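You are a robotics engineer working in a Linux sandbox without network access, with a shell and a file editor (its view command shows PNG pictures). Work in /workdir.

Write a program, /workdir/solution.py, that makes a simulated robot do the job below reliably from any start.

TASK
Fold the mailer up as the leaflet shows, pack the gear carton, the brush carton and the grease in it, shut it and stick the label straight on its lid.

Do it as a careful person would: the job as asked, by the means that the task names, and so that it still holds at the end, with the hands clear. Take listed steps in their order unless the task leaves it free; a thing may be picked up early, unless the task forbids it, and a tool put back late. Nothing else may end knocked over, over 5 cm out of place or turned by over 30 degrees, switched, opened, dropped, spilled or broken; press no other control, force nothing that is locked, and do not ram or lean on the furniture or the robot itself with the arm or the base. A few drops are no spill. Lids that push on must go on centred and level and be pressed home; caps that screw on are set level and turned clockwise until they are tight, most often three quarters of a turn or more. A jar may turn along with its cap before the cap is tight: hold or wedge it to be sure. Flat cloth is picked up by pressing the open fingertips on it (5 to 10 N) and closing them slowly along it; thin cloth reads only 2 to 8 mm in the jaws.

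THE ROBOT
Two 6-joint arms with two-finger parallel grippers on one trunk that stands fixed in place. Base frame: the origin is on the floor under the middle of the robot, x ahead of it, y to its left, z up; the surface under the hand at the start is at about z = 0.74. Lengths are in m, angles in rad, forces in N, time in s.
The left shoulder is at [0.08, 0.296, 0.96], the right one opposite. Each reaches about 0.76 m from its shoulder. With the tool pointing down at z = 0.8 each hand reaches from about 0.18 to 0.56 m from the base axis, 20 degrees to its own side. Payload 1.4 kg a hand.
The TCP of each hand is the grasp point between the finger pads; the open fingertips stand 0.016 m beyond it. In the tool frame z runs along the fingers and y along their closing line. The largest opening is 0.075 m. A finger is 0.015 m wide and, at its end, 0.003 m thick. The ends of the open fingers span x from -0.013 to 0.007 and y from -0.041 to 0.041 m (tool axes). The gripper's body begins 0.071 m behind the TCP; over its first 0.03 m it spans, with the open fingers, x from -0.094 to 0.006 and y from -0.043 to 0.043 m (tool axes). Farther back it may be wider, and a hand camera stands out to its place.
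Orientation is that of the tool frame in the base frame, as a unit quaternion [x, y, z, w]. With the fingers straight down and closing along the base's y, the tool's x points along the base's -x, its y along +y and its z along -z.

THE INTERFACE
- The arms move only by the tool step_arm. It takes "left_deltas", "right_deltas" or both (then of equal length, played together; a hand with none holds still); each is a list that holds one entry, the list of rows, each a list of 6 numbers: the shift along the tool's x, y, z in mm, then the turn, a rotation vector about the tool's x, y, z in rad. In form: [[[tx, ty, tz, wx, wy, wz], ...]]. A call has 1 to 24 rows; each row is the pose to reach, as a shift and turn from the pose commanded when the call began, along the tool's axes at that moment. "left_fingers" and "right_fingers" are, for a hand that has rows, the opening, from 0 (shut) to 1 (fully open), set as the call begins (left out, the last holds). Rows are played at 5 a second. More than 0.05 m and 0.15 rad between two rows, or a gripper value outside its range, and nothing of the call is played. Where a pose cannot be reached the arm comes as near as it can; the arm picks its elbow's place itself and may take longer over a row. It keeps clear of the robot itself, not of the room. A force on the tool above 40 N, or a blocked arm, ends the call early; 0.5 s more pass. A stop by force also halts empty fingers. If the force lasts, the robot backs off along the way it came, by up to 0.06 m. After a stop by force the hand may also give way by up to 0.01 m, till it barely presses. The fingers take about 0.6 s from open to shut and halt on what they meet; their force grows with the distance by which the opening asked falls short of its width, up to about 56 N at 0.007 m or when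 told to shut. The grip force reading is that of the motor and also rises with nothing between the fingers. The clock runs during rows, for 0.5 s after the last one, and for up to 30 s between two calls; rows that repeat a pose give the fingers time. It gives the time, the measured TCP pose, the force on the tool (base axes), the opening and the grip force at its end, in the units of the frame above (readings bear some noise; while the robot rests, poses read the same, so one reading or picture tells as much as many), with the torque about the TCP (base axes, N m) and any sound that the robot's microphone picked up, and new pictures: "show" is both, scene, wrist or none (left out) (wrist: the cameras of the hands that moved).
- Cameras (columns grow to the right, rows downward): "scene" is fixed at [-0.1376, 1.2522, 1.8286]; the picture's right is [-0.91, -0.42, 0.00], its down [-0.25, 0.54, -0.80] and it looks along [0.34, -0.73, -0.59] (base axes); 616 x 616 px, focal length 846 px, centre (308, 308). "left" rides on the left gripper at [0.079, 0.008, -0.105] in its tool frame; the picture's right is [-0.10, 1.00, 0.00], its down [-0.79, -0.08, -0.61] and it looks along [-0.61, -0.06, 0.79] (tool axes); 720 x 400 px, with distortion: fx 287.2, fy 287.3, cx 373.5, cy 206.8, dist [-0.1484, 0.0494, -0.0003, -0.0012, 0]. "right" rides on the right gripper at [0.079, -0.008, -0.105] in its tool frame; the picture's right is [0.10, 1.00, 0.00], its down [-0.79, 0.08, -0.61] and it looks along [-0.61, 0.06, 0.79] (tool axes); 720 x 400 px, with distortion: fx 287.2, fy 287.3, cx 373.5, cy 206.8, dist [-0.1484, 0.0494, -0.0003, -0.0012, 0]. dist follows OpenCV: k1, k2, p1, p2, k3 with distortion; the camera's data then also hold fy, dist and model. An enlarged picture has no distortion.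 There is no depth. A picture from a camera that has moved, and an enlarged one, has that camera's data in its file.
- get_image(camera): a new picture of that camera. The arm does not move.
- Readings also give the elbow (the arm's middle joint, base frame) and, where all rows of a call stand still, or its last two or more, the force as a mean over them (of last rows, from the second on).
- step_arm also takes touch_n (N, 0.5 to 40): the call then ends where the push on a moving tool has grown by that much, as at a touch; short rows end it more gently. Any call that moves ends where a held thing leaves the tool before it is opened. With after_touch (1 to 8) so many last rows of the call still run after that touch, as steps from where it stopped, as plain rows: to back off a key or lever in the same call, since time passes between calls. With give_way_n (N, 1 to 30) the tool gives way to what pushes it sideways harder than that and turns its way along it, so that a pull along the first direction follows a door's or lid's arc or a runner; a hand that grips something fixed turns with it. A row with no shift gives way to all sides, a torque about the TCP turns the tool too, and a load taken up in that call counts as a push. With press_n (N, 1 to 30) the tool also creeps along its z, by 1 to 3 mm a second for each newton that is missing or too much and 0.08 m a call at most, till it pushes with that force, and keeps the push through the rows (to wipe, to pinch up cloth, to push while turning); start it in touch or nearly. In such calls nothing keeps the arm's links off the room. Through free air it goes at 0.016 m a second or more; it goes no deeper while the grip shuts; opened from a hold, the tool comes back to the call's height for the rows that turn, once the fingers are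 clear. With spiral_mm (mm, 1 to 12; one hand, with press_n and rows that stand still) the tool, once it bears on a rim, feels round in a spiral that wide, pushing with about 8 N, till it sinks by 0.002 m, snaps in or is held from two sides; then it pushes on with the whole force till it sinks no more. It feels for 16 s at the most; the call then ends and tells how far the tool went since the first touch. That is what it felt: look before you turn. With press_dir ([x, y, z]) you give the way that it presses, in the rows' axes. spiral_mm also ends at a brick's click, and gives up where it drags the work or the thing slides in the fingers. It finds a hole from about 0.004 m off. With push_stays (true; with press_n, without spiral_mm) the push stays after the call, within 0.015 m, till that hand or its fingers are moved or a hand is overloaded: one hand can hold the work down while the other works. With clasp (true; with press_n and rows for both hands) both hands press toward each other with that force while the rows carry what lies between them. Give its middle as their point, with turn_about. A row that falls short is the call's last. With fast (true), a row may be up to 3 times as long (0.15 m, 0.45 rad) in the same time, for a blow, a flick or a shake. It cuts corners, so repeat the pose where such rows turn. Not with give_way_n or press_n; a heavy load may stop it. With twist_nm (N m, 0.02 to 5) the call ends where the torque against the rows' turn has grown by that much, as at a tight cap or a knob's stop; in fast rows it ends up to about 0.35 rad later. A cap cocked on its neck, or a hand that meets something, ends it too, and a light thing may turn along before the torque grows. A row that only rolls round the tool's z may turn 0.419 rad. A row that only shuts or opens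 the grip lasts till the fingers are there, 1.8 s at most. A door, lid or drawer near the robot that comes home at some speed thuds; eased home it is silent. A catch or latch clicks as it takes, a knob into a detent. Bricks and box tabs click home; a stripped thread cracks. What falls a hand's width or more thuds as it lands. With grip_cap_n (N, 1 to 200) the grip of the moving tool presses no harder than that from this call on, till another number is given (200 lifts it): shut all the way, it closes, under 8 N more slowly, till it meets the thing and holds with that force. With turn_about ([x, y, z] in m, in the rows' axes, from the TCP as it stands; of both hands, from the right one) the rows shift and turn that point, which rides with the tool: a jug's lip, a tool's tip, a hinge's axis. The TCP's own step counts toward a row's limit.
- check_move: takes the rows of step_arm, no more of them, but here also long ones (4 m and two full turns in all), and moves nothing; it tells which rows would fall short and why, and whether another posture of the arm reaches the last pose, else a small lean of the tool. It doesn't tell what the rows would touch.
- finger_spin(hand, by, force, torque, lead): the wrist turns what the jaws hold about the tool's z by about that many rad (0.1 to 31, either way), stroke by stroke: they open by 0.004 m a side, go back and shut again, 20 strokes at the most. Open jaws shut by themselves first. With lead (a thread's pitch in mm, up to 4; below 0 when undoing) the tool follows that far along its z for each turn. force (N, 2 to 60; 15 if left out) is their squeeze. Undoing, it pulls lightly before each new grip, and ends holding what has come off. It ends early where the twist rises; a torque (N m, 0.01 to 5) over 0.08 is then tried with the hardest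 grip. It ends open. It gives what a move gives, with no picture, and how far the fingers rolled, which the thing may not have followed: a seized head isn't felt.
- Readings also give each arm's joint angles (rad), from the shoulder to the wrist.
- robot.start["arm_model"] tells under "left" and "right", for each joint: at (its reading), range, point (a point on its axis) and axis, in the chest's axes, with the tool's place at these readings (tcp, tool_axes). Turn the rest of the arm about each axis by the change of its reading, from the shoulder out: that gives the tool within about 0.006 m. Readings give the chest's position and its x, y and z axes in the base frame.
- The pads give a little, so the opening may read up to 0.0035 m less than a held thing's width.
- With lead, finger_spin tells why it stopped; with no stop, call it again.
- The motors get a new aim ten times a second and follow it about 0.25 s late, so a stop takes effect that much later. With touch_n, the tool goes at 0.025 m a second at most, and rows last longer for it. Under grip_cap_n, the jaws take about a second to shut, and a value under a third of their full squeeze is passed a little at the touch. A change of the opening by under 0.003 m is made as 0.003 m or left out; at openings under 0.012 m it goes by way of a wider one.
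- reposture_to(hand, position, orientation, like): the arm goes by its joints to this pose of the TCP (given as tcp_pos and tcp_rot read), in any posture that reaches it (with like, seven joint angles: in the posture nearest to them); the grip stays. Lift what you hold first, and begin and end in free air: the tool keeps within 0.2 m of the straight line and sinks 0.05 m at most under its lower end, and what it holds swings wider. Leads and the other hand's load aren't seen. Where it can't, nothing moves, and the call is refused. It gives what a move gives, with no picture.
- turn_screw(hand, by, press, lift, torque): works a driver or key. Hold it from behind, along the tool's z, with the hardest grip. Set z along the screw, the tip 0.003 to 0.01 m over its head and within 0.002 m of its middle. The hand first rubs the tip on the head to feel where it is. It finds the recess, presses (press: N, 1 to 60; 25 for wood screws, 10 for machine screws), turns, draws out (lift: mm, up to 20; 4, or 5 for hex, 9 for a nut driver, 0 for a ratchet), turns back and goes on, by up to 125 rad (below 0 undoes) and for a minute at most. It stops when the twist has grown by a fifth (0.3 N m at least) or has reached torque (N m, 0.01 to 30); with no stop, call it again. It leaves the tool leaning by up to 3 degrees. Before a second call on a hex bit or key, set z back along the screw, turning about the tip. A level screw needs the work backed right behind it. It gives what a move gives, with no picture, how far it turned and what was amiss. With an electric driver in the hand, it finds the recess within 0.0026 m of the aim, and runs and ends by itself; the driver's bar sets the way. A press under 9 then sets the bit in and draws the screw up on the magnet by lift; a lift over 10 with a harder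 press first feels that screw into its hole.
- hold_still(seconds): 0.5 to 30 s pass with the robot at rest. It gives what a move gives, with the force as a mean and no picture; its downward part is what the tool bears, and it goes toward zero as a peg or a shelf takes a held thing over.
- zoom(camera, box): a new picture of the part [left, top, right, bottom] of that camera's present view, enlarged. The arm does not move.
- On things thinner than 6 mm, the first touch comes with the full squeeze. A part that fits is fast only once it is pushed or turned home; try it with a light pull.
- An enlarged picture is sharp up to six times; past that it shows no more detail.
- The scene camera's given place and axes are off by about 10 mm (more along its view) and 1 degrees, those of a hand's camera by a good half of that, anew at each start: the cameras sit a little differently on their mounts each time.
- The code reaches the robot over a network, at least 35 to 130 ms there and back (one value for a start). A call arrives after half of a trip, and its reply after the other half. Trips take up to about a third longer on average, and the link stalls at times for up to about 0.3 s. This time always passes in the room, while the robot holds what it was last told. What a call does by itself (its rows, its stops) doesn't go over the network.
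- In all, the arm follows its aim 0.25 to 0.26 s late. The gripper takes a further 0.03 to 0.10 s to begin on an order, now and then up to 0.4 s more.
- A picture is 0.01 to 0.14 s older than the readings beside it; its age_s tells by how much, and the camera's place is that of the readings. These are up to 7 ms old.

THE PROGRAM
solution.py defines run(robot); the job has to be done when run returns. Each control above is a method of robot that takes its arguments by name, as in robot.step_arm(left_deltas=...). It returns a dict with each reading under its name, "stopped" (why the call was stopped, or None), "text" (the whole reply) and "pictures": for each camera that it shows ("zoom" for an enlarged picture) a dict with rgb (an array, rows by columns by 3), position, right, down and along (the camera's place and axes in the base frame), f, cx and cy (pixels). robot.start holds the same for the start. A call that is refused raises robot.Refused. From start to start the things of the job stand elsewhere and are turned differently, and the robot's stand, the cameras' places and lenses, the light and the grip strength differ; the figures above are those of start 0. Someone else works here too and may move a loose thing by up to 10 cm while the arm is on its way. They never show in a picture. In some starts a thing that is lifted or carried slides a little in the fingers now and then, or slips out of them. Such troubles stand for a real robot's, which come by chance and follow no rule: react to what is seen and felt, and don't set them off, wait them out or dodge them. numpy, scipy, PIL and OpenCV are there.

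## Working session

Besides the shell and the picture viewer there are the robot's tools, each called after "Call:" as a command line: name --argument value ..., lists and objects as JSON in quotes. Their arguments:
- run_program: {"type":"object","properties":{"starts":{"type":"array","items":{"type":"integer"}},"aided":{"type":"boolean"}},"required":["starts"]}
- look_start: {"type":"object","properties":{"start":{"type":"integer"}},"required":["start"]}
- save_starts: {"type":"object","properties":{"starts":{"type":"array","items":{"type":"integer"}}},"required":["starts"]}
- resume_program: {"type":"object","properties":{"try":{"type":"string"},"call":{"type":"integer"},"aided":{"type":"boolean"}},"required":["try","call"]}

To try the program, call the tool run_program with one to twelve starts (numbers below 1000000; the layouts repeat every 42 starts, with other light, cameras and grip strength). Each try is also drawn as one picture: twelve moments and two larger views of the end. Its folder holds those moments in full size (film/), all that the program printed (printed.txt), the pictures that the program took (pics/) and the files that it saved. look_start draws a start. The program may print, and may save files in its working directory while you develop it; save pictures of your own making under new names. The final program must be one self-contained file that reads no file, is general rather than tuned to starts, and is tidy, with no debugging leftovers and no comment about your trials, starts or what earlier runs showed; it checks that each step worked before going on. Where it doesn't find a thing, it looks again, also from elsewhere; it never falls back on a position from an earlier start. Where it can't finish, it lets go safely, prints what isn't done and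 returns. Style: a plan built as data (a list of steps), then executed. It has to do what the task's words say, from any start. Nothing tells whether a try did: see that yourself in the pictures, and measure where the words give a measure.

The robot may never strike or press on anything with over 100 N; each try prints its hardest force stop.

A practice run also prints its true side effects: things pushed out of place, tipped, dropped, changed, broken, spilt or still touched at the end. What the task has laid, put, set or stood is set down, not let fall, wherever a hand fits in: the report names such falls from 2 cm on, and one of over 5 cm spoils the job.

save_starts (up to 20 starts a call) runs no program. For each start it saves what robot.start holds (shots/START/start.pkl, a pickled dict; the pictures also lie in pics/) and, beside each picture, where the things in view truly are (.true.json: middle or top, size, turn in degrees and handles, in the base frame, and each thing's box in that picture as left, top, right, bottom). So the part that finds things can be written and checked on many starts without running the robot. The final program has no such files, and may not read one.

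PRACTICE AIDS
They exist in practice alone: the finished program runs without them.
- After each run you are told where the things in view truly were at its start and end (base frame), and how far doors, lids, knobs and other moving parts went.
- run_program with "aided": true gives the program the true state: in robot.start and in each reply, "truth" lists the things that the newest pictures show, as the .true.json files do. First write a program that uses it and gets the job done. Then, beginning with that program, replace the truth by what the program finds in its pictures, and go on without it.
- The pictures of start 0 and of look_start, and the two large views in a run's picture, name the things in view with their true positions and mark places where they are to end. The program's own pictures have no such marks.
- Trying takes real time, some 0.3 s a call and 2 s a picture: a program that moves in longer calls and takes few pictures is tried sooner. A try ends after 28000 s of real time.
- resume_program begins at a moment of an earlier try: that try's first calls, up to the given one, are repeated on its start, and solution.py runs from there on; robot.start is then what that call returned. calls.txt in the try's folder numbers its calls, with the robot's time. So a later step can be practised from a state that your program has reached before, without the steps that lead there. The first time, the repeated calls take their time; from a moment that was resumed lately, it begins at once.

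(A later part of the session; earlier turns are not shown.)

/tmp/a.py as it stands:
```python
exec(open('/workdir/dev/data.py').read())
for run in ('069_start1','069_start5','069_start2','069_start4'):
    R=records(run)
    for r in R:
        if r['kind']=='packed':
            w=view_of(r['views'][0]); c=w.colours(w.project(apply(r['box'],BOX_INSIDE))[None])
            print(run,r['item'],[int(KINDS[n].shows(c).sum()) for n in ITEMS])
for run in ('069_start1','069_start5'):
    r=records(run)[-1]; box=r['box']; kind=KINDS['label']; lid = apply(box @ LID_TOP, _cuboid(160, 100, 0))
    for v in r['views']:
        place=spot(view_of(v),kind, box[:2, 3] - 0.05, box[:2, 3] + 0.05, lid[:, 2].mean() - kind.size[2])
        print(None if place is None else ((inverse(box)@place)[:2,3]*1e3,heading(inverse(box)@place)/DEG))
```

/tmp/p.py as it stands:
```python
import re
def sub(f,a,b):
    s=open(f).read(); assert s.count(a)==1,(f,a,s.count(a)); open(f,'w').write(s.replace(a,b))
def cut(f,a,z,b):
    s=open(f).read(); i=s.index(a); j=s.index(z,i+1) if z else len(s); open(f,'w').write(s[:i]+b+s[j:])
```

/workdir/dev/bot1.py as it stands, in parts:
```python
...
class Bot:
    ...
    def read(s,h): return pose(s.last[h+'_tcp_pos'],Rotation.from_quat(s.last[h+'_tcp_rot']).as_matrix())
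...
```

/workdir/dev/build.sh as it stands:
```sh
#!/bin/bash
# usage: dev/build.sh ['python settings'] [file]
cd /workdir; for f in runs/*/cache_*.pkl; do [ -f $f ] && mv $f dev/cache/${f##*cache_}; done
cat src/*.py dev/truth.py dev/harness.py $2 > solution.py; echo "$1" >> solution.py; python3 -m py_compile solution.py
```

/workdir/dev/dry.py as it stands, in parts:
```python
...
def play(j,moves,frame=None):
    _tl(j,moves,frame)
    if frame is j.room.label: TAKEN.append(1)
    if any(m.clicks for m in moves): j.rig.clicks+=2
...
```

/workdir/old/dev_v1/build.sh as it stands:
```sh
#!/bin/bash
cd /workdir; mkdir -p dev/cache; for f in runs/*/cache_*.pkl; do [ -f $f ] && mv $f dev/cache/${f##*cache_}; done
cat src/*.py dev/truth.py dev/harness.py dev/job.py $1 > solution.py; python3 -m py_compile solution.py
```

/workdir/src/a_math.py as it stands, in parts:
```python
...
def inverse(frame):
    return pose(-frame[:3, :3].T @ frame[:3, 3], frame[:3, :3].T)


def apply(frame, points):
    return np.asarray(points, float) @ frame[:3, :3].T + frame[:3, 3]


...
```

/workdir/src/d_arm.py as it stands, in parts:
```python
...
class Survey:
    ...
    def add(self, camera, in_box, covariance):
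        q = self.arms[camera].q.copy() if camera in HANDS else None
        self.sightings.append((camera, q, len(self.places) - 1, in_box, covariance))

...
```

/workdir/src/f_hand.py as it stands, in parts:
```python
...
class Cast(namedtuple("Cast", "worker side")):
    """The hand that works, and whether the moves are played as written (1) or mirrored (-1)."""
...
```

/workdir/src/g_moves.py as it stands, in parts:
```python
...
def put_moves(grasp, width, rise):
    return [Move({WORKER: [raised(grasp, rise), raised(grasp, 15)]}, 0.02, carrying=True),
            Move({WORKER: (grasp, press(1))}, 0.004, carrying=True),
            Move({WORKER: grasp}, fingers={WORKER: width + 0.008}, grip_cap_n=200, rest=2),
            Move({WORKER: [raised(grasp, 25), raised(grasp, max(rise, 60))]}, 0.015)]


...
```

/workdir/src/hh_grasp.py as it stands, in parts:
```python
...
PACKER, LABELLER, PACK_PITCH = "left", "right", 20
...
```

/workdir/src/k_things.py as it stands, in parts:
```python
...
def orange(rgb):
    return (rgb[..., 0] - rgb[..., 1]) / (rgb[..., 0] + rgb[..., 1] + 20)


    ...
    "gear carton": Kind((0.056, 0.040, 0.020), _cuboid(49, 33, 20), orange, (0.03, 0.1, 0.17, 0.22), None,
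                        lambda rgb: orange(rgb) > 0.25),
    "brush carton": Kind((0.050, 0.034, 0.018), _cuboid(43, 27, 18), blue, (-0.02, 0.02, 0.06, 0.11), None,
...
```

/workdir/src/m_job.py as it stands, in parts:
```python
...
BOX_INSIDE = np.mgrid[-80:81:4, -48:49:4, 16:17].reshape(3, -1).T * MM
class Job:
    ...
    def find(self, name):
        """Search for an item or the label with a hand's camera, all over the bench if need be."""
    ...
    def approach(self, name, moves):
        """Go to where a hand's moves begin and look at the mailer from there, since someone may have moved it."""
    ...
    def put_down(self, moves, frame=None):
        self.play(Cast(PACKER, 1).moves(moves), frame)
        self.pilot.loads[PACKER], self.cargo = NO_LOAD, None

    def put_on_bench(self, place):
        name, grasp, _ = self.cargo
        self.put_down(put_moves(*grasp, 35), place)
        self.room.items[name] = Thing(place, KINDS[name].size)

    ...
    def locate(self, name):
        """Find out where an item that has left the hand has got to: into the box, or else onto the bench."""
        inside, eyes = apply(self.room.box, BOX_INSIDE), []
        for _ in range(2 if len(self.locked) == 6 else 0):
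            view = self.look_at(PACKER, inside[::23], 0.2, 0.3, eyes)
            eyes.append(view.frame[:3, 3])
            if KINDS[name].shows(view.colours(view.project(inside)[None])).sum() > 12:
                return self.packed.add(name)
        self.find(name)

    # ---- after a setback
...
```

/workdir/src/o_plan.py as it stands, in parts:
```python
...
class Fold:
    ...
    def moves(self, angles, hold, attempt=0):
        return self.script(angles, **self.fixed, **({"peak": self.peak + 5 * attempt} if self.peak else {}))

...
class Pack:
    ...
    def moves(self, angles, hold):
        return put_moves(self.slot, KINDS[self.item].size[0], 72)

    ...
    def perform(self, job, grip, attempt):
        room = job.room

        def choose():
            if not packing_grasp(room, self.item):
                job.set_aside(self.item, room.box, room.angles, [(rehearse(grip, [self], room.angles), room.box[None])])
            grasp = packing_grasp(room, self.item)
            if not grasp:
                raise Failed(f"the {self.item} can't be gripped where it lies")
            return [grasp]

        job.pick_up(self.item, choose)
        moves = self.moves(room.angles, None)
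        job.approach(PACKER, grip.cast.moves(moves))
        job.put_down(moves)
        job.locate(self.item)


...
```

```bash
cd /workdir; cat > /tmp/e.py <<'E'
exec(open('/tmp/p.py').read())
M='src/m_job.py'; O='src/o_plan.py'; K='src/k_things.py'
sub(M,'''        self.play(Cast(PACKER, 1).moves(moves), frame)
''','''        self.play(moves, frame)
''')
sub(M,'''self.put_down(put_moves(*grasp, 35), place)''','''self.put_down(Cast(PACKER, 1).moves(put_moves(*grasp, 35)), place)''')
sub(O,'''        moves = self.moves(room.angles, None)
        job.approach(PACKER, grip.cast.moves(moves))
''','''        moves = grip.cast.moves(self.moves(room.angles, None))
        job.approach(PACKER, moves)
''')
sub(M,'''.sum() > 12:
                return self.packed.add(name)
        self.find(name)
''','''.sum() > 18:
                self.packed.add(name)
                return
        self.find(name)
        if (np.abs(apply(inverse(self.room.box), self.room.items[name].frame[:3, 3])) < BOX_INSIDE.max(0))[:2].all() and eyes:
            self.packed.add(name)
            del self.room.items[name]
''')
sub(K,'orange(rgb) > 0.25','orange(rgb) > 0.225')
E
python3 /tmp/e.py; python3 /tmp/a.py | head -12; (timeout 500 python3 dev/dry.py 12 &  timeout 500 python3 dev/dry.py 2; wait); tail -n 3 /tmp/dry/{2,12}/log.txt
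```

```text
069_start1 gear carton [130, 0, 0]
069_start1 brush carton [130, 0, 0]
069_start1 grease [83, 101, 69]
069_start5 gear carton [138, 0, 0]
069_start5 brush carton [107, 90, 6]
069_start5 grease [137, 100, 76]
069_start2 gear carton [141, 0, 0]
069_start2 brush carton [114, 105, 7]
069_start2 grease [144, 97, 67]
069_start4 gear carton [151, 0, 3]
069_start4 brush carton [170, 95, 0]
069_start4 grease [128, 81, 29]
==> /tmp/dry/2/log.txt <==
  do label  R-1 - try 0 544
  let go 589
## end call 590 t 1097 pics 134 cpu 86 real 87

==> /tmp/dry/12/log.txt <==
  do label  R+1 - try 0 540
  let go 587
## end call 588 t 1101 pics 133 cpu 87 real 87
```

```bash
cd /workdir; dev/build.sh "CACHE=False; SETBACKS=[6]; REAL_LIMIT=3300"; rm -rf /tmp/snap; mkdir -p /tmp/snap; 
nohup bash -c 'sleep 120; ps aux --sort=-%cpu | head -8 | cut -c1-150 > /tmp/ps.txt; seq 0 41 | nice xargs -P2 -n1 timeout 600 python3 dev/dry.py' > /tmp/dryall.txt 2>&1 &
```

```text
(no output)
```

Call:
run_program --starts '[0,1,2,3,4,5,6,7,8,9,10,11]' --aided true

```text
start 0: the program ran to its end; ended at 1682 s after 772 calls; force stops 0; side effects: sp box is still touched; picture: runs/070_start0/film.png
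truly, at the start (base frame, m): mailer middle [0.377, 0.004, 0.741], turned -104.0 degrees; gear carton middle [0.301, 0.287, 0.75], turned -97.0 degrees; mailer inside top [0.381, 0.003, 0.743], turned -104.0 degrees; brush carton middle [0.638, 0.302, 0.749], turned 142.0 degrees; grease middle [0.419, 0.329, 0.75], turned 54.0 degrees; label middle [0.46, -0.302, 0.815], turned -61.0 degrees; mailer right outer wall middle [0.347, -0.114, 0.741], turned to -0.0 degrees (shut 90.0, open 0.0); mailer right front ear middle [0.267, -0.086, 0.741], turned to -0.0 degrees (shut 90.0, open 0.0); mailer right wall top middle [0.339, -0.146, 0.741], turned to 0.0 degrees (shut 90.0, open 0.0); mailer right inner wall middle [0.331, -0.177, 0.741], turned to 0.0 degrees (shut 90.0, open 0.0); mailer left front ear middle [0.323, 0.136, 0.741], turned to -0.0 degrees (shut 90.0, open 0.0); mailer right back ear middle [0.43, -0.127, 0.741], turned to 0.0 degrees (shut 90.0, open 0.0); mailer front wall middle [0.294, 0.025, 0.741], turned to 0.0 degrees (shut 90.0, open 0.0); mailer left inner wall middle [0.423, 0.185, 0.741], turned to 0.0 degrees (shut 90.0, open 0.0); mailer left wall top middle [0.415, 0.155, 0.741], turned to 0.0 degrees (shut 90.0, open 0.0); mailer back wall middle [0.46, -0.017, 0.741], turned to -0.0 degrees (shut 90.0, open 0.0)
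truly, at the end (base frame, m): mailer middle [0.173, 0.016, 0.819], turned 0.0 degrees; label middle [0.46, -0.302, 0.815], turned -61.0 degrees; label feeder middle [0.498, -0.281, 0.777], turned -61.0 degrees
truly, parts that move: mailer right outer wall turns from 90 (shut) to 0 (open) degrees: -0 at the start, -0.2 to 90.4 on the way, 89.6 at the end; mailer right front ear turns from 90 (shut) to 0 (open) degrees: -0 at the start, -9.6 to 162.3 on the way, 89.5 at the end; mailer right wall top turns from 90 (shut) to 0 (open) degrees: 0 at the start, -0.3 to 99.3 on the way, 81.6 at the end; mailer right inner wall turns from 90 (shut) to 0 (open) degrees: 0 at the start, 0 to 110.7 on the way, 98.7 at the end; mailer left front ear turns from 90 (shut) to 0 (open) degrees: -0 at the start, -9.6 to 160.6 on the way, 89.5 at the end; mailer right back ear turns from 90 (shut) to 0 (open) degrees: 0 at the start, -30.5 to 151.6 on the way, 89.5 at the end; mailer front wall turns from 90 (shut) to 0 (open) degrees: 0 at the start, 0 to 139.4 on the way, 90.2 at the end; mailer left inner wall turns from 90 (shut) to 0 (open) degrees: 0 at the start, 0 to 108.5 on the way, 97.8 at the end
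Setback at 'tuck the flap in': the mailer can't be made out
Setback at 'tuck the flap in': the mailer can't be made out
Setback at 'tuck the flap in': the mailer can't be made out
Setback at 'tuck the flap in': the mailer can't be made out
Stopped because the mailer can't be made out. Not done: tuck the flap in, press the lid home, stick the label on.

start 1: the program ran to its end; ended at 989 s after 446 calls; force stops 0; side effects: none; picture: runs/070_start1/film.png
truly, at the start (base frame, m): mailer middle [0.366, -0.053, 0.741], turned -121.0 degrees; gear carton middle [0.502, 0.267, 0.75], turned 29.0 degrees; mailer inside top [0.37, -0.055, 0.743], turned -121.0 degrees; brush carton middle [0.294, 0.13, 0.749], turned -148.0 degrees; grease middle [0.346, 0.217, 0.75], turned -118.0 degrees; label middle [0.562, -0.386, 0.815], turned -77.0 degrees; mailer left front ear middle [0.353, 0.089, 0.741], turned to -0.0 degrees (shut 90.0, open 0.0); mailer left inner wall middle [0.462, 0.108, 0.741], turned to 0.0 degrees (shut 90.0, open 0.0); mailer left wall top middle [0.445, 0.08, 0.741], turned to 0.0 degrees (shut 90.0, open 0.0); mailer left outer wall middle [0.429, 0.053, 0.741], turned to -0.0 degrees (shut 90.0, open 0.0); mailer right outer wall middle [0.304, -0.158, 0.741], turned to -0.0 degrees (shut 90.0, open 0.0); mailer right front ear middle [0.235, -0.108, 0.741], turned to -0.0 degrees (shut 90.0, open 0.0); mailer right wall top middle [0.287, -0.186, 0.741], turned to 0.0 degrees (shut 90.0, open 0.0); mailer front wall middle [0.293, -0.009, 0.741], turned to 0.0 degrees (shut 90.0, open 0.0); mailer right back ear middle [0.38, -0.194, 0.741], turned to 0.0 degrees (shut 90.0, open 0.0); mailer right inner wall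 middle [0.271, -0.213, 0.741], turned to 0.0 degrees (shut 90.0, open 0.0)
truly, at the end (base frame, m): mailer middle [0.343, -0.089, 0.741], turned -67.0 degrees; gear carton middle [0.417, -0.233, 0.75], turned 15.0 degrees; mailer inside top [0.347, -0.087, 0.743], turned -67.0 degrees; brush carton middle [0.294, 0.13, 0.749], turned -148.0 degrees; grease middle [0.346, 0.217, 0.75], turned -118.0 degrees; label middle [0.562, -0.386, 0.815], turned -77.0 degrees
truly, parts that move: mailer left front ear turns from 90 (shut) to 0 (open) degrees: -0 at the start, -14 to 161.1 on the way, 89.5 at the end; mailer left inner wall turns from 90 (shut) to 0 (open) degrees: 0 at the start, 0 to 109.4 on the way, 96.4 at the end; mailer left wall top turns from 90 (shut) to 0 (open) degrees: 0 at the start, -0.3 to 99.2 on the way, 82.8 at the end; mailer left outer wall turns from 90 (shut) to 0 (open) degrees: -0 at the start, -0 to 90.5 on the way, 89.6 at the end; mailer right outer wall turns from 90 (shut) to 0 (open) degrees: -0 at the start, -0 to 90.4 on the way, 89.6 at the end; mailer right front ear turns from 90 (shut) to 0 (open) degrees: -0 at the start, -14 to 160 on the way, 89.5 at the end; mailer right wall top turns from 90 (shut) to 0 (open) degrees: 0 at the start, 0 to 99.4 on the way, 81.4 at the end; mailer front wall turns from 90 (shut) to 0 (open) degrees: 0 at the start, 0 to 141.6 on the way, 89.1 at the end
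Setback at 'pack the three items': stopped in row 15 (left hand): the held thing left the tool; the commanded pose is no
Setback at 'pack the three items': the gear carton is nowhere to be seen
Setback at 'pack the three items': the gear carton can't be gripped where it lies
Setback at 'pack the three items': the gear carton can't be gripped where it lies
Stopped because the gear carton can't be gripped where it lies. Not done: pack the three items, turn in the lid's right

start 2: the program ran to its end; ended at 1586 s after 698 calls; force stops 1, the hardest at 40 N; side effects: sp box lid is still touched; sp box flap is still touched; picture: runs/070_start2/film.png
truly, at the start (base frame, m): mailer middle [0.354, -0.139, 0.741], turned -124.0 degrees; gear carton middle [0.276, 0.179, 0.75], turned -32.0 degrees; mailer inside top [0.357, -0.141, 0.743], turned -124.0 degrees; brush carton middle [0.432, 0.213, 0.749], turned -96.0 degrees; grease middle [0.376, 0.137, 0.75], turned 58.0 degrees; label middle [0.272, -0.469, 0.815], turned -101.0 degrees; mailer right outer wall middle [0.285, -0.24, 0.741], turned to -0.0 degrees (shut 90.0, open 0.0); mailer right back ear middle [0.36, -0.281, 0.741], turned to 0.0 degrees (shut 90.0, open 0.0); mailer right wall top middle [0.267, -0.267, 0.741], turned to 0.0 degrees (shut 90.0, open 0.0); mailer left front ear middle [0.348, 0.004, 0.741], turned to -0.0 degrees (shut 90.0, open 0.0); mailer back wall middle [0.425, -0.186, 0.741], turned to -0.0 degrees (shut 90.0, open 0.0); mailer right inner wall middle [0.25, -0.294, 0.741], turned to 0.0 degrees (shut 90.0, open 0.0); mailer right front ear middle [0.22, -0.187, 0.741], turned to -0.0 degrees (shut 90.0, open 0.0); mailer front wall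 middle [0.283, -0.091, 0.741], turned to 0.0 degrees (shut 90.0, open 0.0); mailer right lid wing middle [0.438, -0.319, 0.741], turned to 0.0 degrees (shut 90.0, open 0.0); mailer lid middle [0.494, -0.233, 0.741], turned to -0.0 degrees (shut 90.0, open 0.0)
truly, at the end (base frame, m): mailer middle [0.28, 0.011, 0.851], turned -93.0 degrees; gear carton middle [0.253, 0.008, 0.843], turned 12.0 degrees; mailer inside top [0.282, 0.012, 0.855], turned -93.0 degrees; brush carton middle [0.278, 0.059, 0.843], turned -127.0 degrees; grease middle [0.249, 0.067, 0.814], turned 2.0 degrees; mailer lid middle [0.256, 0.059, 0.971], turned to -11.4 degrees (shut 90.0, open 0.0); mailer tuck flap middle [0.239, 0.068, 0.993], turned to 172.0 degrees (shut 90.0, open 0.0); mailer right outer wall middle [0.256, -0.068, 0.905], turned to 89.6 degrees (shut 90.0, open 0.0); mailer right inner wall middle [0.256, -0.061, 0.903], turned to 97.9 degrees (shut 90.0, open 0.0); mailer left lid wing middle [0.241, 0.133, 0.931], turned to 88.1 degrees (shut 90.0, open 0.0); mailer right wall top middle [0.237, -0.056, 0.924], turned to 81.3 degrees (shut 90.0, open 0.0); mailer back wall middle [0.303, 0.032, 0.907], turned to 89.4 degrees (shut 90.0, open 0.0); mailer right lid wing middle [0.235, -0.027, 0.994], turned to 71.1 degrees (shut 90.0, open 0.0); mailer left wall top middle [0.245, 0.112, 0.858], turned to 82.2 degrees (shut 90.0, open 0.0); mailer left back ear middle [0.289, 0.11, 0.858], turned to 89.5 degrees (shut 90.0, open 0.0); mailer left inner wall middle [0.263, 0.101, 0.84], turned to 97.7 degrees (shut 90.0, open 0.0)
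truly, parts that move: mailer right outer wall turns from 90 (shut) to 0 (open) degrees: -0 at the start, -0.1 to 90.4 on the way, 89.6 at the end; mailer right back ear turns from 90 (shut) to 0 (open) degrees: 0 at the start, -28.6 to 154.4 on the way, 89.5 at the end; mailer right wall top turns from 90 (shut) to 0 (open) degrees: 0 at the start, -0.3 to 99.4 on the way, 81.3 at the end; mailer left front ear turns from 90 (shut) to 0 (open) degrees: -0 at the start, -19.8 to 159.3 on the way, 89.5 at the end; mailer back wall turns from 90 (shut) to 0 (open) degrees: -0 at the start, -0.1 to 148.8 on the way, 89.4 at the end; mailer right inner wall turns from 90 (shut) to 0 (open) degrees: 0 at the start, 0 to 110.6 on the way, 97.9 at the end; mailer right front ear turns from 90 (shut) to 0 (open) degrees: -0 at the start, -19.8 to 161.7 on the way, 89.5 at the end; mailer front wall turns from 90 (shut) to 0 (open) degrees: 0 at the start, 0 to 143.6 on the way, 90.4 at the end
Setback at 'roll and lock the right wall': stopped in row 2 (right hand): the force on the tool passed its limit at 40 N
Setback at 'tuck the flap in': the mailer can't be made out
Setback at 'tuck the flap in': the mailer can't be made out
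Setback at 'tuck the flap in': the mailer can't be made out
Setback at 'tuck the flap in': the mailer can't be made out
Stopped because the mailer can't be made out. Not done: tuck the flap in, press the lid home, stick the label on.

start 3: the program ran to its end; ended at 1080 s after 444 calls; force stops 1, the hardest at 40 N; side effects: sp box left side is still touched; sp box left inner is still touched; sp box flap is still touched; picture: runs/070_start3/film.png
truly, at the start (base frame, m): mailer middle [0.406, -0.04, 0.741], turned 87.0 degrees; gear carton middle [0.536, 0.182, 0.75], turned -96.0 degrees; mailer inside top [0.402, -0.04, 0.743], turned 87.0 degrees; brush carton middle [0.283, 0.215, 0.749], turned -91.0 degrees; grease middle [0.363, 0.317, 0.75], turned -102.0 degrees; label middle [0.446, -0.388, 0.815], turned -53.0 degrees; mailer back wall middle [0.321, -0.035, 0.741], turned to -0.0 degrees (shut 90.0, open 0.0); mailer left back ear middle [0.315, -0.15, 0.741], turned to 0.0 degrees (shut 90.0, open 0.0); mailer lid middle [0.237, -0.03, 0.741], turned to -0.0 degrees (shut 90.0, open 0.0); mailer left lid wing middle [0.23, -0.133, 0.741], turned to 0.0 degrees (shut 90.0, open 0.0); mailer left outer wall middle [0.399, -0.162, 0.741], turned to -0.0 degrees (shut 90.0, open 0.0); mailer left wall top middle [0.397, -0.195, 0.741], turned to 0.0 degrees (shut 90.0, open 0.0); mailer right back ear middle [0.329, 0.08, 0.741], turned to 0.0 degrees (shut 90.0, open 0.0); mailer left inner wall middle [0.395, -0.226, 0.741], turned to 0.0 degrees (shut 90.0, open 0.0); mailer tuck flap middle [0.157, -0.026, 0.741], turned to -0.0 degrees (shut 90.0, open 0.0); mailer right lid wing middle [0.242, 0.073, 0.741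], turned to 0.0 degrees (shut 90.0, open 0.0)
truly, at the end (base frame, m): mailer middle [0.349, 0.568, 0.871], turned -31.0 degrees; gear carton middle [0.536, 0.182, 0.75], turned -96.0 degrees; grease middle [0.363, 0.317, 0.75], turned -102.0 degrees; label middle [0.446, -0.388, 0.815], turned -53.0 degrees; mailer left front ear middle [0.256, 0.59, 0.905], turned to 89.8 degrees (shut 90.0, open 0.0); mailer left inner wall middle [0.277, 0.618, 0.901], turned to 116.7 degrees (shut 90.0, open 0.0); mailer left outer wall middle [0.271, 0.621, 0.897], turned to 90.3 degrees (shut 90.0, open 0.0); mailer left wall top middle [0.276, 0.624, 0.927], turned to 63.1 degrees (shut 90.0, open 0.0); mailer left back ear middle [0.292, 0.649, 0.892], turned to 89.8 degrees (shut 90.0, open 0.0); mailer front wall middle [0.32, 0.522, 0.91], turned to 82.1 degrees (shut 90.0, open 0.0); mailer back wall middle [0.382, 0.623, 0.889], turned to 83.0 degrees (shut 90.0, open 0.0); mailer left lid wing middle [0.305, 0.7, 0.966], turned to 1.2 degrees (shut 90.0, open 0.0); mailer lid middle [0.394, 0.647, 0.968], turned to -2.2 degrees (shut 90.0, open 0.0); mailer right front ear middle [0.414, 0.492, 0.91], turned to 74.9 degrees (shut 90.0, open 0.0); mailer right back ear middle [0.447, 0.555, 0.897], turned to 87.5 degrees (shut 90.0, open 0.0); mailer tuck flap middle [0.406, 0.671, 1.044], turned to -0.4 degrees (shut 90.0, open 0.0)
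truly, parts that move: mailer back wall turns from 90 (shut) to 0 (open) degrees: -0 at the start, -1.8 to 149.4 on the way, 83 at the end; mailer left back ear turns from 90 (shut) to 0 (open) degrees: 0 at the start, -30 to 156.6 on the way, 89.8 at the end; mailer lid turns from 90 (shut) to 0 (open) degrees: -0 at the start, -4.9 to 13.8 on the way, -2.2 at the end; mailer left lid wing turns from 90 (shut) to 0 (open) degrees: 0 at the start, 0 to 5.2 on the way, 1.2 at the end; mailer left outer wall turns from 90 (shut) to 0 (open) degrees: -0 at the start, -0 to 90.5 on the way, 90.3 at the end; mailer left wall top turns from 90 (shut) to 0 (open) degrees: 0 at the start, 0 to 98.5 on the way, 63.1 at the end; mailer right back ear turns from 90 (shut) to 0 (open) degrees: 0 at the start, -30 to 155.3 on the way, 87.5 at the end; mailer left inner wall turns from 90 (shut) to 0 (open) degrees: 0 at the start, 0 to 121.7 on the way, 116.7 at the end
Setback at 'roll and lock the left wall': the left hand fell short of its path
Setback at 'roll and lock the left wall': the mailer can't be made out
Setback at 'roll and lock the left wall': the mailer can't be made out
Setback at 'roll and lock the left wall': the mailer can't be made out
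Stopped because the mailer can't be made out. Not done: roll and lock the left wall, roll and lock the right wall, pack

start 4: the program ran to its end; ended at 834 s after 384 calls; force stops 0; side effects: none; picture: runs/070_start4/film.png
truly, at the start (base frame, m): mailer middle [0.416, 0.016, 0.741], turned -72.0 degrees; gear carton middle [0.557, 0.276, 0.75], turned 141.0 degrees; mailer inside top [0.42, 0.017, 0.743], turned -72.0 degrees; brush carton middle [0.581, 0.367, 0.749], turned -48.0 degrees; grease middle [0.452, 0.273, 0.75], turned 166.0 degrees; label middle [0.575, -0.308, 0.815], turned -72.0 degrees; mailer front wall middle [0.335, -0.011, 0.741], turned to 0.0 degrees (shut 90.0, open 0.0); mailer right front ear middle [0.372, -0.12, 0.741], turned to -0.0 degrees (shut 90.0, open 0.0); mailer left front ear middle [0.301, 0.099, 0.741], turned to -0.0 degrees (shut 90.0, open 0.0); mailer right outer wall middle [0.455, -0.101, 0.741], turned to -0.0 degrees (shut 90.0, open 0.0); mailer right wall top middle [0.465, -0.132, 0.741], turned to 0.0 degrees (shut 90.0, open 0.0); mailer left outer wall middle [0.378, 0.132, 0.741], turned to -0.0 degrees (shut 90.0, open 0.0); mailer right inner wall middle [0.475, -0.162, 0.741], turned to 0.0 degrees (shut 90.0, open 0.0); mailer left wall top middle [0.368, 0.163, 0.741], turned to 0.0 degrees (shut 90.0, open 0.0); mailer back wall middle [0.498, 0.042, 0.741], turned to -0.0 degrees (shut 90.0, open 0.0); mailer right back ear middle [0.532, -0.067, 0.741], turned to 0.0 degrees (shut 90.0, open 0.0)
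truly, at the end (base frame, m): mailer middle [0.394, -0.006, 0.742], turned -81.0 degrees; gear carton middle [0.557, 0.276, 0.75], turned 141.0 degrees; mailer inside top [0.398, -0.005, 0.743], turned -81.0 degrees; brush carton middle [0.581, 0.367, 0.749], turned -48.0 degrees; grease middle [0.452, 0.273, 0.75], turned 166.0 degrees; label middle [0.575, -0.308, 0.815], turned -72.0 degrees
truly, parts that move: mailer front wall turns from 90 (shut) to 0 (open) degrees: 0 at the start, 0 to 141 on the way, 81.5 at the end; mailer right front ear turns from 90 (shut) to 0 (open) degrees: -0 at the start, -13 to -0 on the way, -0.5 at the end; mailer left front ear turns from 90 (shut) to 0 (open) degrees: -0 at the start, -13 to 0.3 on the way, -0.5 at the end; mailer right outer wall turns from 90 (shut) to 0 (open) degrees: -0 at the start, -0.1 to 2.4 on the way, 0 at the end; mailer right wall top turns from 90 (shut) to 0 (open) degrees: 0 at the start, -0.3 to 1.4 on the way, -0.3 at the end; mailer left outer wall turns from 90 (shut) to 0 (open) degrees: -0 at the start, -0.1 to 0.7 on the way, 0.1 at the end; mailer right inner wall turns from 90 (shut) to 0 (open) degrees: 0 at the start, 0 to 1 on the way, 0.3 at the end; mailer left wall top turns from 90 (shut) to 0 (open) degrees: 0 at the start, -0.1 to 0.3 on the way, -0 at the end
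Setback at 'raise the back wall': the card doesn't stay as it should
Setback at 'raise the back wall': the card doesn't stay as it should
Setback at 'raise the back wall': the card doesn't stay as it should
Setback at 'raise the back wall': the card doesn't stay as it should
Stopped because the card doesn't stay as it should. Not done: raise the back wall, turn in the right ears, turn in the l

start 5: the program ran to its end; ended at 995 s after 495 calls; force stops 1, the hardest at 40 N; side effects: none; picture: runs/070_start5/film.png
truly, at the start (base frame, m): mailer middle [0.382, 0.046, 0.741], turned -105.0 degrees; gear carton middle [0.514, 0.321, 0.75], turned -114.0 degrees; mailer inside top [0.386, 0.045, 0.743], turned -105.0 degrees; brush carton middle [0.27, 0.199, 0.749], turned -119.0 degrees; grease middle [0.575, 0.216, 0.75], turned 85.0 degrees; label middle [0.358, -0.338, 0.815], turned -75.0 degrees; mailer left front ear middle [0.331, 0.179, 0.741], turned to -0.0 degrees (shut 90.0, open 0.0); mailer right front ear middle [0.27, -0.042, 0.741], turned to -0.0 degrees (shut 90.0, open 0.0); mailer right wall top middle [0.341, -0.103, 0.741], turned to 0.0 degrees (shut 90.0, open 0.0); mailer right outer wall middle [0.349, -0.072, 0.741], turned to -0.0 degrees (shut 90.0, open 0.0); mailer right inner wall middle [0.332, -0.134, 0.741], turned to 0.0 degrees (shut 90.0, open 0.0); mailer left wall top middle [0.423, 0.195, 0.741], turned to 0.0 degrees (shut 90.0, open 0.0); mailer left inner wall middle [0.432, 0.226, 0.741], turned to 0.0 degrees (shut 90.0, open 0.0); mailer left outer wall middle [0.415, 0.164, 0.741], turned to -0.0 degrees (shut 90.0, open 0.0); mailer front wall middle [0.3, 0.068, 0.741], turned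 to 0.0 degrees (shut 90.0, open 0.0); mailer right back ear middle [0.432, -0.087, 0.741], turned to 0.0 degrees (shut 90.0, open 0.0)
truly, at the end (base frame, m): mailer middle [0.367, 0.211, 0.741], turned -87.0 degrees; gear carton middle [0.514, 0.321, 0.75], turned -114.0 degrees; mailer inside top [0.371, 0.211, 0.743], turned -87.0 degrees; brush carton middle [0.423, 0.478, 0.749], turned -90.0 degrees; grease middle [0.575, 0.216, 0.75], turned 85.0 degrees; label middle [0.358, -0.338, 0.815], turned -75.0 degrees; mailer left wall top middle [0.361, 0.351, 0.777], turned to 80.5 degrees (shut 90.0, open 0.0); mailer left inner wall middle [0.362, 0.326, 0.763], turned to 101.4 degrees (shut 90.0, open 0.0); mailer left outer wall middle [0.362, 0.328, 0.758], turned to 33.6 degrees (shut 90.0, open 0.0); mailer left front ear middle [0.329, 0.297, 0.771], turned to 94.5 degrees (shut 90.0, open 0.0); mailer left lid wing middle [0.434, 0.317, 0.854], turned to 1.3 degrees (shut 90.0, open 0.0); mailer left back ear middle [0.399, 0.302, 0.773], turned to 90.6 degrees (shut 90.0, open 0.0); mailer front wall middle [0.309, 0.208, 0.77], turned to 85.1 degrees (shut 90.0, open 0.0); mailer lid middle [0.44, 0.214, 0.853], turned to 1.2 degrees (shut 90.0, open 0.0); mailer tuck flap middle [0.45, 0.214, 0.933], turned to 0.0 degrees (shut 90.0, open 0.0); mailer back wall middle [0.428, 0.213, 0.77], turned to 81.4 degrees (shut 90.0, open 0.0)
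truly, parts that move: mailer left front ear turns from 90 (shut) to 0 (open) degrees: -0 at the start, -17.3 to 162.5 on the way, 94.5 at the end; mailer right front ear turns from 90 (shut) to 0 (open) degrees: -0 at the start, -17.3 to 159.5 on the way, 73.4 at the end; mailer right wall top turns from 90 (shut) to 0 (open) degrees: 0 at the start, -0.1 to 0 on the way, 0 at the end; mailer right outer wall turns from 90 (shut) to 0 (open) degrees: -0 at the start, -0 to 0.9 on the way, 0.3 at the end; mailer right inner wall turns from 90 (shut) to 0 (open) degrees: 0 at the start, -0.1 to 0 on the way, -0 at the end; mailer left wall top turns from 90 (shut) to 0 (open) degrees: 0 at the start, -0.3 to 98.3 on the way, 80.5 at the end; mailer left inner wall turns from 90 (shut) to 0 (open) degrees: 0 at the start, 0 to 110 on the way, 101.4 at the end; mailer left outer wall turns from 90 (shut) to 0 (open) degrees: -0 at the start, -0.1 to 90.5 on the way, 33.6 at the end
Setback at 'roll and lock the left wall': stopped in row 2 (left hand): the force on the tool passed its limit at 40 N (
Setback at 'roll and lock the left wall': the left hand has no proper grip
Setback at 'roll and lock the left wall': the left hand has no proper grip
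Setback at 'roll and lock the left wall': the left hand has no proper grip
Stopped because the left hand has no proper grip. Not done: roll and lock the left wall, roll and lock the right wall, p

start 6: the program ran to its end; ended at 1611 s after 713 calls; force stops 1, the hardest at 40 N; side effects: sp box lid is still touched; sp box flap is still touched; picture: runs/070_start6/film.png
truly, at the start (base frame, m): mailer middle [0.343, -0.04, 0.741], turned -86.0 degrees; gear carton middle [0.408, 0.315, 0.75], turned 31.0 degrees; mailer inside top [0.347, -0.039, 0.743], turned -86.0 degrees; brush carton middle [0.279, 0.391, 0.749], turned -180.0 degrees; grease middle [0.435, 0.224, 0.75], turned 161.0 degrees; label middle [0.499, -0.346, 0.815], turned -109.0 degrees; mailer front wall middle [0.258, -0.046, 0.741], turned to 0.0 degrees (shut 90.0, open 0.0); mailer right front ear middle [0.268, -0.16, 0.741], turned to -0.0 degrees (shut 90.0, open 0.0); mailer left front ear middle [0.251, 0.069, 0.741], turned to -0.0 degrees (shut 90.0, open 0.0); mailer right outer wall middle [0.352, -0.162, 0.741], turned to -0.0 degrees (shut 90.0, open 0.0); mailer left inner wall middle [0.33, 0.147, 0.741], turned to 0.0 degrees (shut 90.0, open 0.0); mailer left outer wall middle [0.334, 0.083, 0.741], turned to -0.0 degrees (shut 90.0, open 0.0); mailer left wall top middle [0.332, 0.115, 0.741], turned to 0.0 degrees (shut 90.0, open 0.0); mailer right wall top middle [0.355, -0.194, 0.741], turned to 0.0 degrees (shut 90.0, open 0.0); mailer back wall middle [0.429, -0.033, 0.741], turned to -0.0 degrees (shut 90.0, open 0.0); mailer right inner wall middle [0.357, -0.226, 0.741], turned to 0.0 degrees (shut 90.0, open 0.0)
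truly, at the end (base frame, m): mailer middle [0.278, 0.028, 0.836], turned -58.0 degrees; brush carton middle [0.317, 0.024, 0.847], turned 32.0 degrees; label middle [0.499, -0.346, 0.815], turned -109.0 degrees; mailer lid middle [0.344, 0.079, 0.94], turned to -18.5 degrees (shut 90.0, open 0.0); mailer tuck flap middle [0.35, 0.086, 0.968], turned to 172.0 degrees (shut 90.0, open 0.0); mailer left lid wing middle [0.284, 0.139, 0.943], turned to 89.5 degrees (shut 90.0, open 0.0); mailer back wall middle [0.327, 0.061, 0.861], turned to 89.9 degrees (shut 90.0, open 0.0); mailer right lid wing middle [0.371, 0.0, 0.956], turned to 87.4 degrees (shut 90.0, open 0.0); mailer left wall top middle [0.232, 0.111, 0.888], turned to 81.6 degrees (shut 90.0, open 0.0); mailer left inner wall middle [0.233, 0.105, 0.86], turned to 97.6 degrees (shut 90.0, open 0.0); mailer right wall top middle [0.327, -0.041, 0.902], turned to 81.3 degrees (shut 90.0, open 0.0); mailer right inner wall middle [0.325, -0.041, 0.874], turned to 97.9 degrees (shut 90.0, open 0.0); mailer right outer wall middle [0.328, -0.047, 0.873], turned to 89.6 degrees (shut 90.0, open 0.0); mailer front wall middle [0.231, 0.002, 0.87], turned to 90.1 degrees (shut 90.0, open 0.0); mailer right front ear middle [0.3, -0.061, 0.874], turned to 89.5 degrees (shut 90.0, open 0.0); label feeder middle [0.54, -0.36, 0.777], turned -109.0 degrees
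truly, parts that move: mailer front wall turns from 90 (shut) to 0 (open) degrees: 0 at the start, 0 to 139.6 on the way, 90.1 at the end; mailer right front ear turns from 90 (shut) to 0 (open) degrees: -0 at the start, -9.9 to 163.1 on the way, 89.5 at the end; mailer left front ear turns from 90 (shut) to 0 (open) degrees: -0 at the start, -9.9 to 160.4 on the way, 89.5 at the end; mailer right outer wall turns from 90 (shut) to 0 (open) degrees: -0 at the start, -0.1 to 90.4 on the way, 89.6 at the end; mailer left inner wall turns from 90 (shut) to 0 (open) degrees: 0 at the start, -0.2 to 110.3 on the way, 97.6 at the end; mailer left outer wall turns from 90 (shut) to 0 (open) degrees: -0 at the start, -0 to 90.5 on the way, 89.6 at the end; mailer left wall top turns from 90 (shut) to 0 (open) degrees: 0 at the start, -0.1 to 98.3 on the way, 81.6 at the end; mailer right wall top turns from 90 (shut) to 0 (open) degrees: 0 at the start, -0.3 to 99.2 on the way, 81.3 at the end
Setback at 'raise the back wall': the card doesn't stay as it should
Setback at 'roll and lock the right wall': the right hand fell short of its path
Setback at 'tuck the flap in': the mailer can't be made out
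Setback at 'tuck the flap in': the mailer can't be made out
Setback at 'tuck the flap in': the mailer can't be made out
Setback at 'tuck the flap in': the mailer can't be made out

start 7: the program ran to its end; ended at 372 s after 134 calls; force stops 0; side effects: none; picture: runs/070_start7/film.png
truly, at the start (base frame, m): mailer middle [0.417, -0.139, 0.741], turned 10.0 degrees; gear carton middle [0.451, 0.277, 0.75], turned 14.0 degrees; mailer inside top [0.416, -0.135, 0.743], turned 10.0 degrees; brush carton middle [0.356, 0.226, 0.749], turned -83.0 degrees; grease middle [0.575, 0.113, 0.75], turned 45.0 degrees; label middle [0.307, -0.408, 0.815], turned -113.0 degrees; mailer left outer wall middle [0.297, -0.161, 0.741], turned to -0.0 degrees (shut 90.0, open 0.0); mailer left wall top middle [0.265, -0.167, 0.741], turned to 0.0 degrees (shut 90.0, open 0.0); mailer left inner wall middle [0.233, -0.172, 0.741], turned to 0.0 degrees (shut 90.0, open 0.0); mailer left back ear middle [0.289, -0.077, 0.741], turned to 0.0 degrees (shut 90.0, open 0.0); mailer left front ear middle [0.319, -0.242, 0.741], turned to -0.0 degrees (shut 90.0, open 0.0); mailer back wall middle [0.402, -0.055, 0.741], turned to -0.0 degrees (shut 90.0, open 0.0); mailer front wall middle [0.432, -0.223, 0.741], turned to 0.0 degrees (shut 90.0, open 0.0); mailer left lid wing middle [0.285, 0.01, 0.741], turned to 0.0 degrees (shut 90.0, open 0.0); mailer lid middle [0.387, 0.028, 0.741], turned to -0.0 degrees (shut 90.0, open 0.0); label feeder middle [0.346, -0.424, 0.777], turned -113.0 degrees
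truly, at the end (base frame, m): mailer middle [0.363, -0.04, 0.742], turned 89.0 degrees; gear carton middle [0.451, 0.277, 0.75], turned 14.0 degrees; mailer inside top [0.359, -0.04, 0.743], turned 89.0 degrees; brush carton middle [0.356, 0.226, 0.749], turned -83.0 degrees; grease middle [0.575, 0.113, 0.75], turned 45.0 degrees; label middle [0.307, -0.408, 0.815], turned -113.0 degrees; label feeder middle [0.346, -0.424, 0.777], turned -113.0 degrees; mailer left inner wall middle [0.36, -0.227, 0.742], turned to 0.4 degrees (shut 90.0, open 0.0)
truly, parts that move: mailer left outer wall turns from 90 (shut) to 0 (open) degrees: -0 at the start, -0 to 1.2 on the way, 0 at the end; mailer left wall top turns from 90 (shut) to 0 (open) degrees: 0 at the start, 0 to 0.7 on the way, 0.4 at the end; mailer left inner wall turns from 90 (shut) to 0 (open) degrees: 0 at the start, 0 to 0.6 on the way, 0.4 at the end; mailer left back ear turns from 90 (shut) to 0 (open) degrees: 0 at the start, 0 to 1.4 on the way, 1.1 at the end; mailer left front ear turns from 90 (shut) to 0 (open) degrees: -0 at the start, -0 to 1.2 on the way, 0.5 at the end; mailer back wall turns from 90 (shut) to 0 (open) degrees: -0 at the start, -0.5 to 1.7 on the way, -0 at the end; mailer front wall turns from 90 (shut) to 0 (open) degrees: 0 at the start, 0 to 0.6 on the way, 0.4 at the end; mailer left lid wing turns from 90 (shut) to 0 (open) degrees: 0 at the start, 0 to 1.3 on the way, 1.2 at the end
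Setback at 'lift the front wall': stopped in row 3 (right hand): the held thing left the tool; the commanded pose is now
Setback at 'lift the front wall': stopped in row 10 (right hand): the held thing left the tool; the commanded pose is no
Setback at 'lift the front wall': stopped in row 10 (right hand): the held thing left the tool; the commanded pose is no
Setback at 'lift the front wall': stopped in row 21 (right hand): the held thing left the tool; the commanded pose is no
Stopped because stopped in row 21 (right hand): the held thing left the tool; the commanded pose is now the measured one

start 8: the program ran to its end; ended at 1712 s after 813 calls; force stops 0; side effects: sp box is still touched; sp box lid is still touched; sp box flap is still touched; picture: runs/070_start8/film.png
truly, at the start (base frame, m): mailer middle [0.343, 0.009, 0.741], turned -129.0 degrees; gear carton middle [0.368, 0.25, 0.75], turned 89.0 degrees; mailer inside top [0.346, 0.007, 0.743], turned -129.0 degrees; brush carton middle [0.494, 0.326, 0.749], turned 68.0 degrees; grease middle [0.581, 0.165, 0.75], turned -65.0 degrees; label middle [0.426, -0.34, 0.815], turned -115.0 degrees; mailer right outer wall middle [0.266, -0.086, 0.741], turned to -0.0 degrees (shut 90.0, open 0.0); mailer right wall top middle [0.245, -0.111, 0.741], turned to 0.0 degrees (shut 90.0, open 0.0); mailer right front ear middle [0.205, -0.027, 0.741], turned to -0.0 degrees (shut 90.0, open 0.0); mailer right inner wall middle [0.225, -0.135, 0.741], turned to 0.0 degrees (shut 90.0, open 0.0); mailer right back ear middle [0.336, -0.133, 0.741], turned to 0.0 degrees (shut 90.0, open 0.0); mailer front wall middle [0.277, 0.063, 0.741], turned to 0.0 degrees (shut 90.0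, open 0.0); mailer back wall middle [0.409, -0.045, 0.741], turned to -0.0 degrees (shut 90.0, open 0.0); mailer right lid wing middle [0.41, -0.179, 0.741], turned to 0.0 degrees (shut 90.0, open 0.0); mailer lid middle [0.474, -0.098, 0.741], turned to -0.0 degrees (shut 90.0, open 0.0); mailer left outer wall middle [0.421, 0.104, 0.741], turned to -0.0 degrees (shut 90.0, open 0.0)
truly, at the end (base frame, m): mailer middle [0.218, -0.07, 0.828], turned 8.0 degrees; gear carton middle [0.283, -0.086, 0.808], turned 97.0 degrees; label middle [0.426, -0.34, 0.815], turned -115.0 degrees; mailer lid middle [0.244, 0.033, 0.909], turned to -62.2 degrees (shut 90.0, open 0.0); mailer tuck flap middle [0.262, 0.067, 0.953], turned to 94.9 degrees (shut 90.0, open 0.0); mailer left lid wing middle [0.182, 0.014, 0.962], turned to 90.4 degrees (shut 90.0, open 0.0); mailer right lid wing middle [0.327, 0.035, 0.888], turned to 89.2 degrees (shut 90.0, open 0.0); mailer back wall middle [0.225, -0.014, 0.857], turned to 90.6 degrees (shut 90.0, open 0.0); mailer left wall top middle [0.165, -0.082, 0.921], turned to 81.2 degrees (shut 90.0, open 0.0); mailer right wall top middle [0.324, -0.058, 0.839], turned to 81.8 degrees (shut 90.0, open 0.0); mailer left inner wall middle [0.155, -0.081, 0.894], turned to 98.0 degrees (shut 90.0, open 0.0); mailer left outer wall middle [0.149, -0.082, 0.896], turned to 89.6 degrees (shut 90.0, open 0.0); mailer right inner wall middle [0.308, -0.059, 0.816], turned to 97.4 degrees (shut 90.0, open 0.0); mailer right outer wall middle [0.314, -0.058, 0.812], turned to 89.6 degrees (shut 90.0, open 0.0); mailer front wall middle [0.237, -0.126, 0.85], turned to 90.1 degrees (shut 90.0, open 0.0); label feeder middle [0.464, -0.358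, 0.777], turned -115.0 degrees
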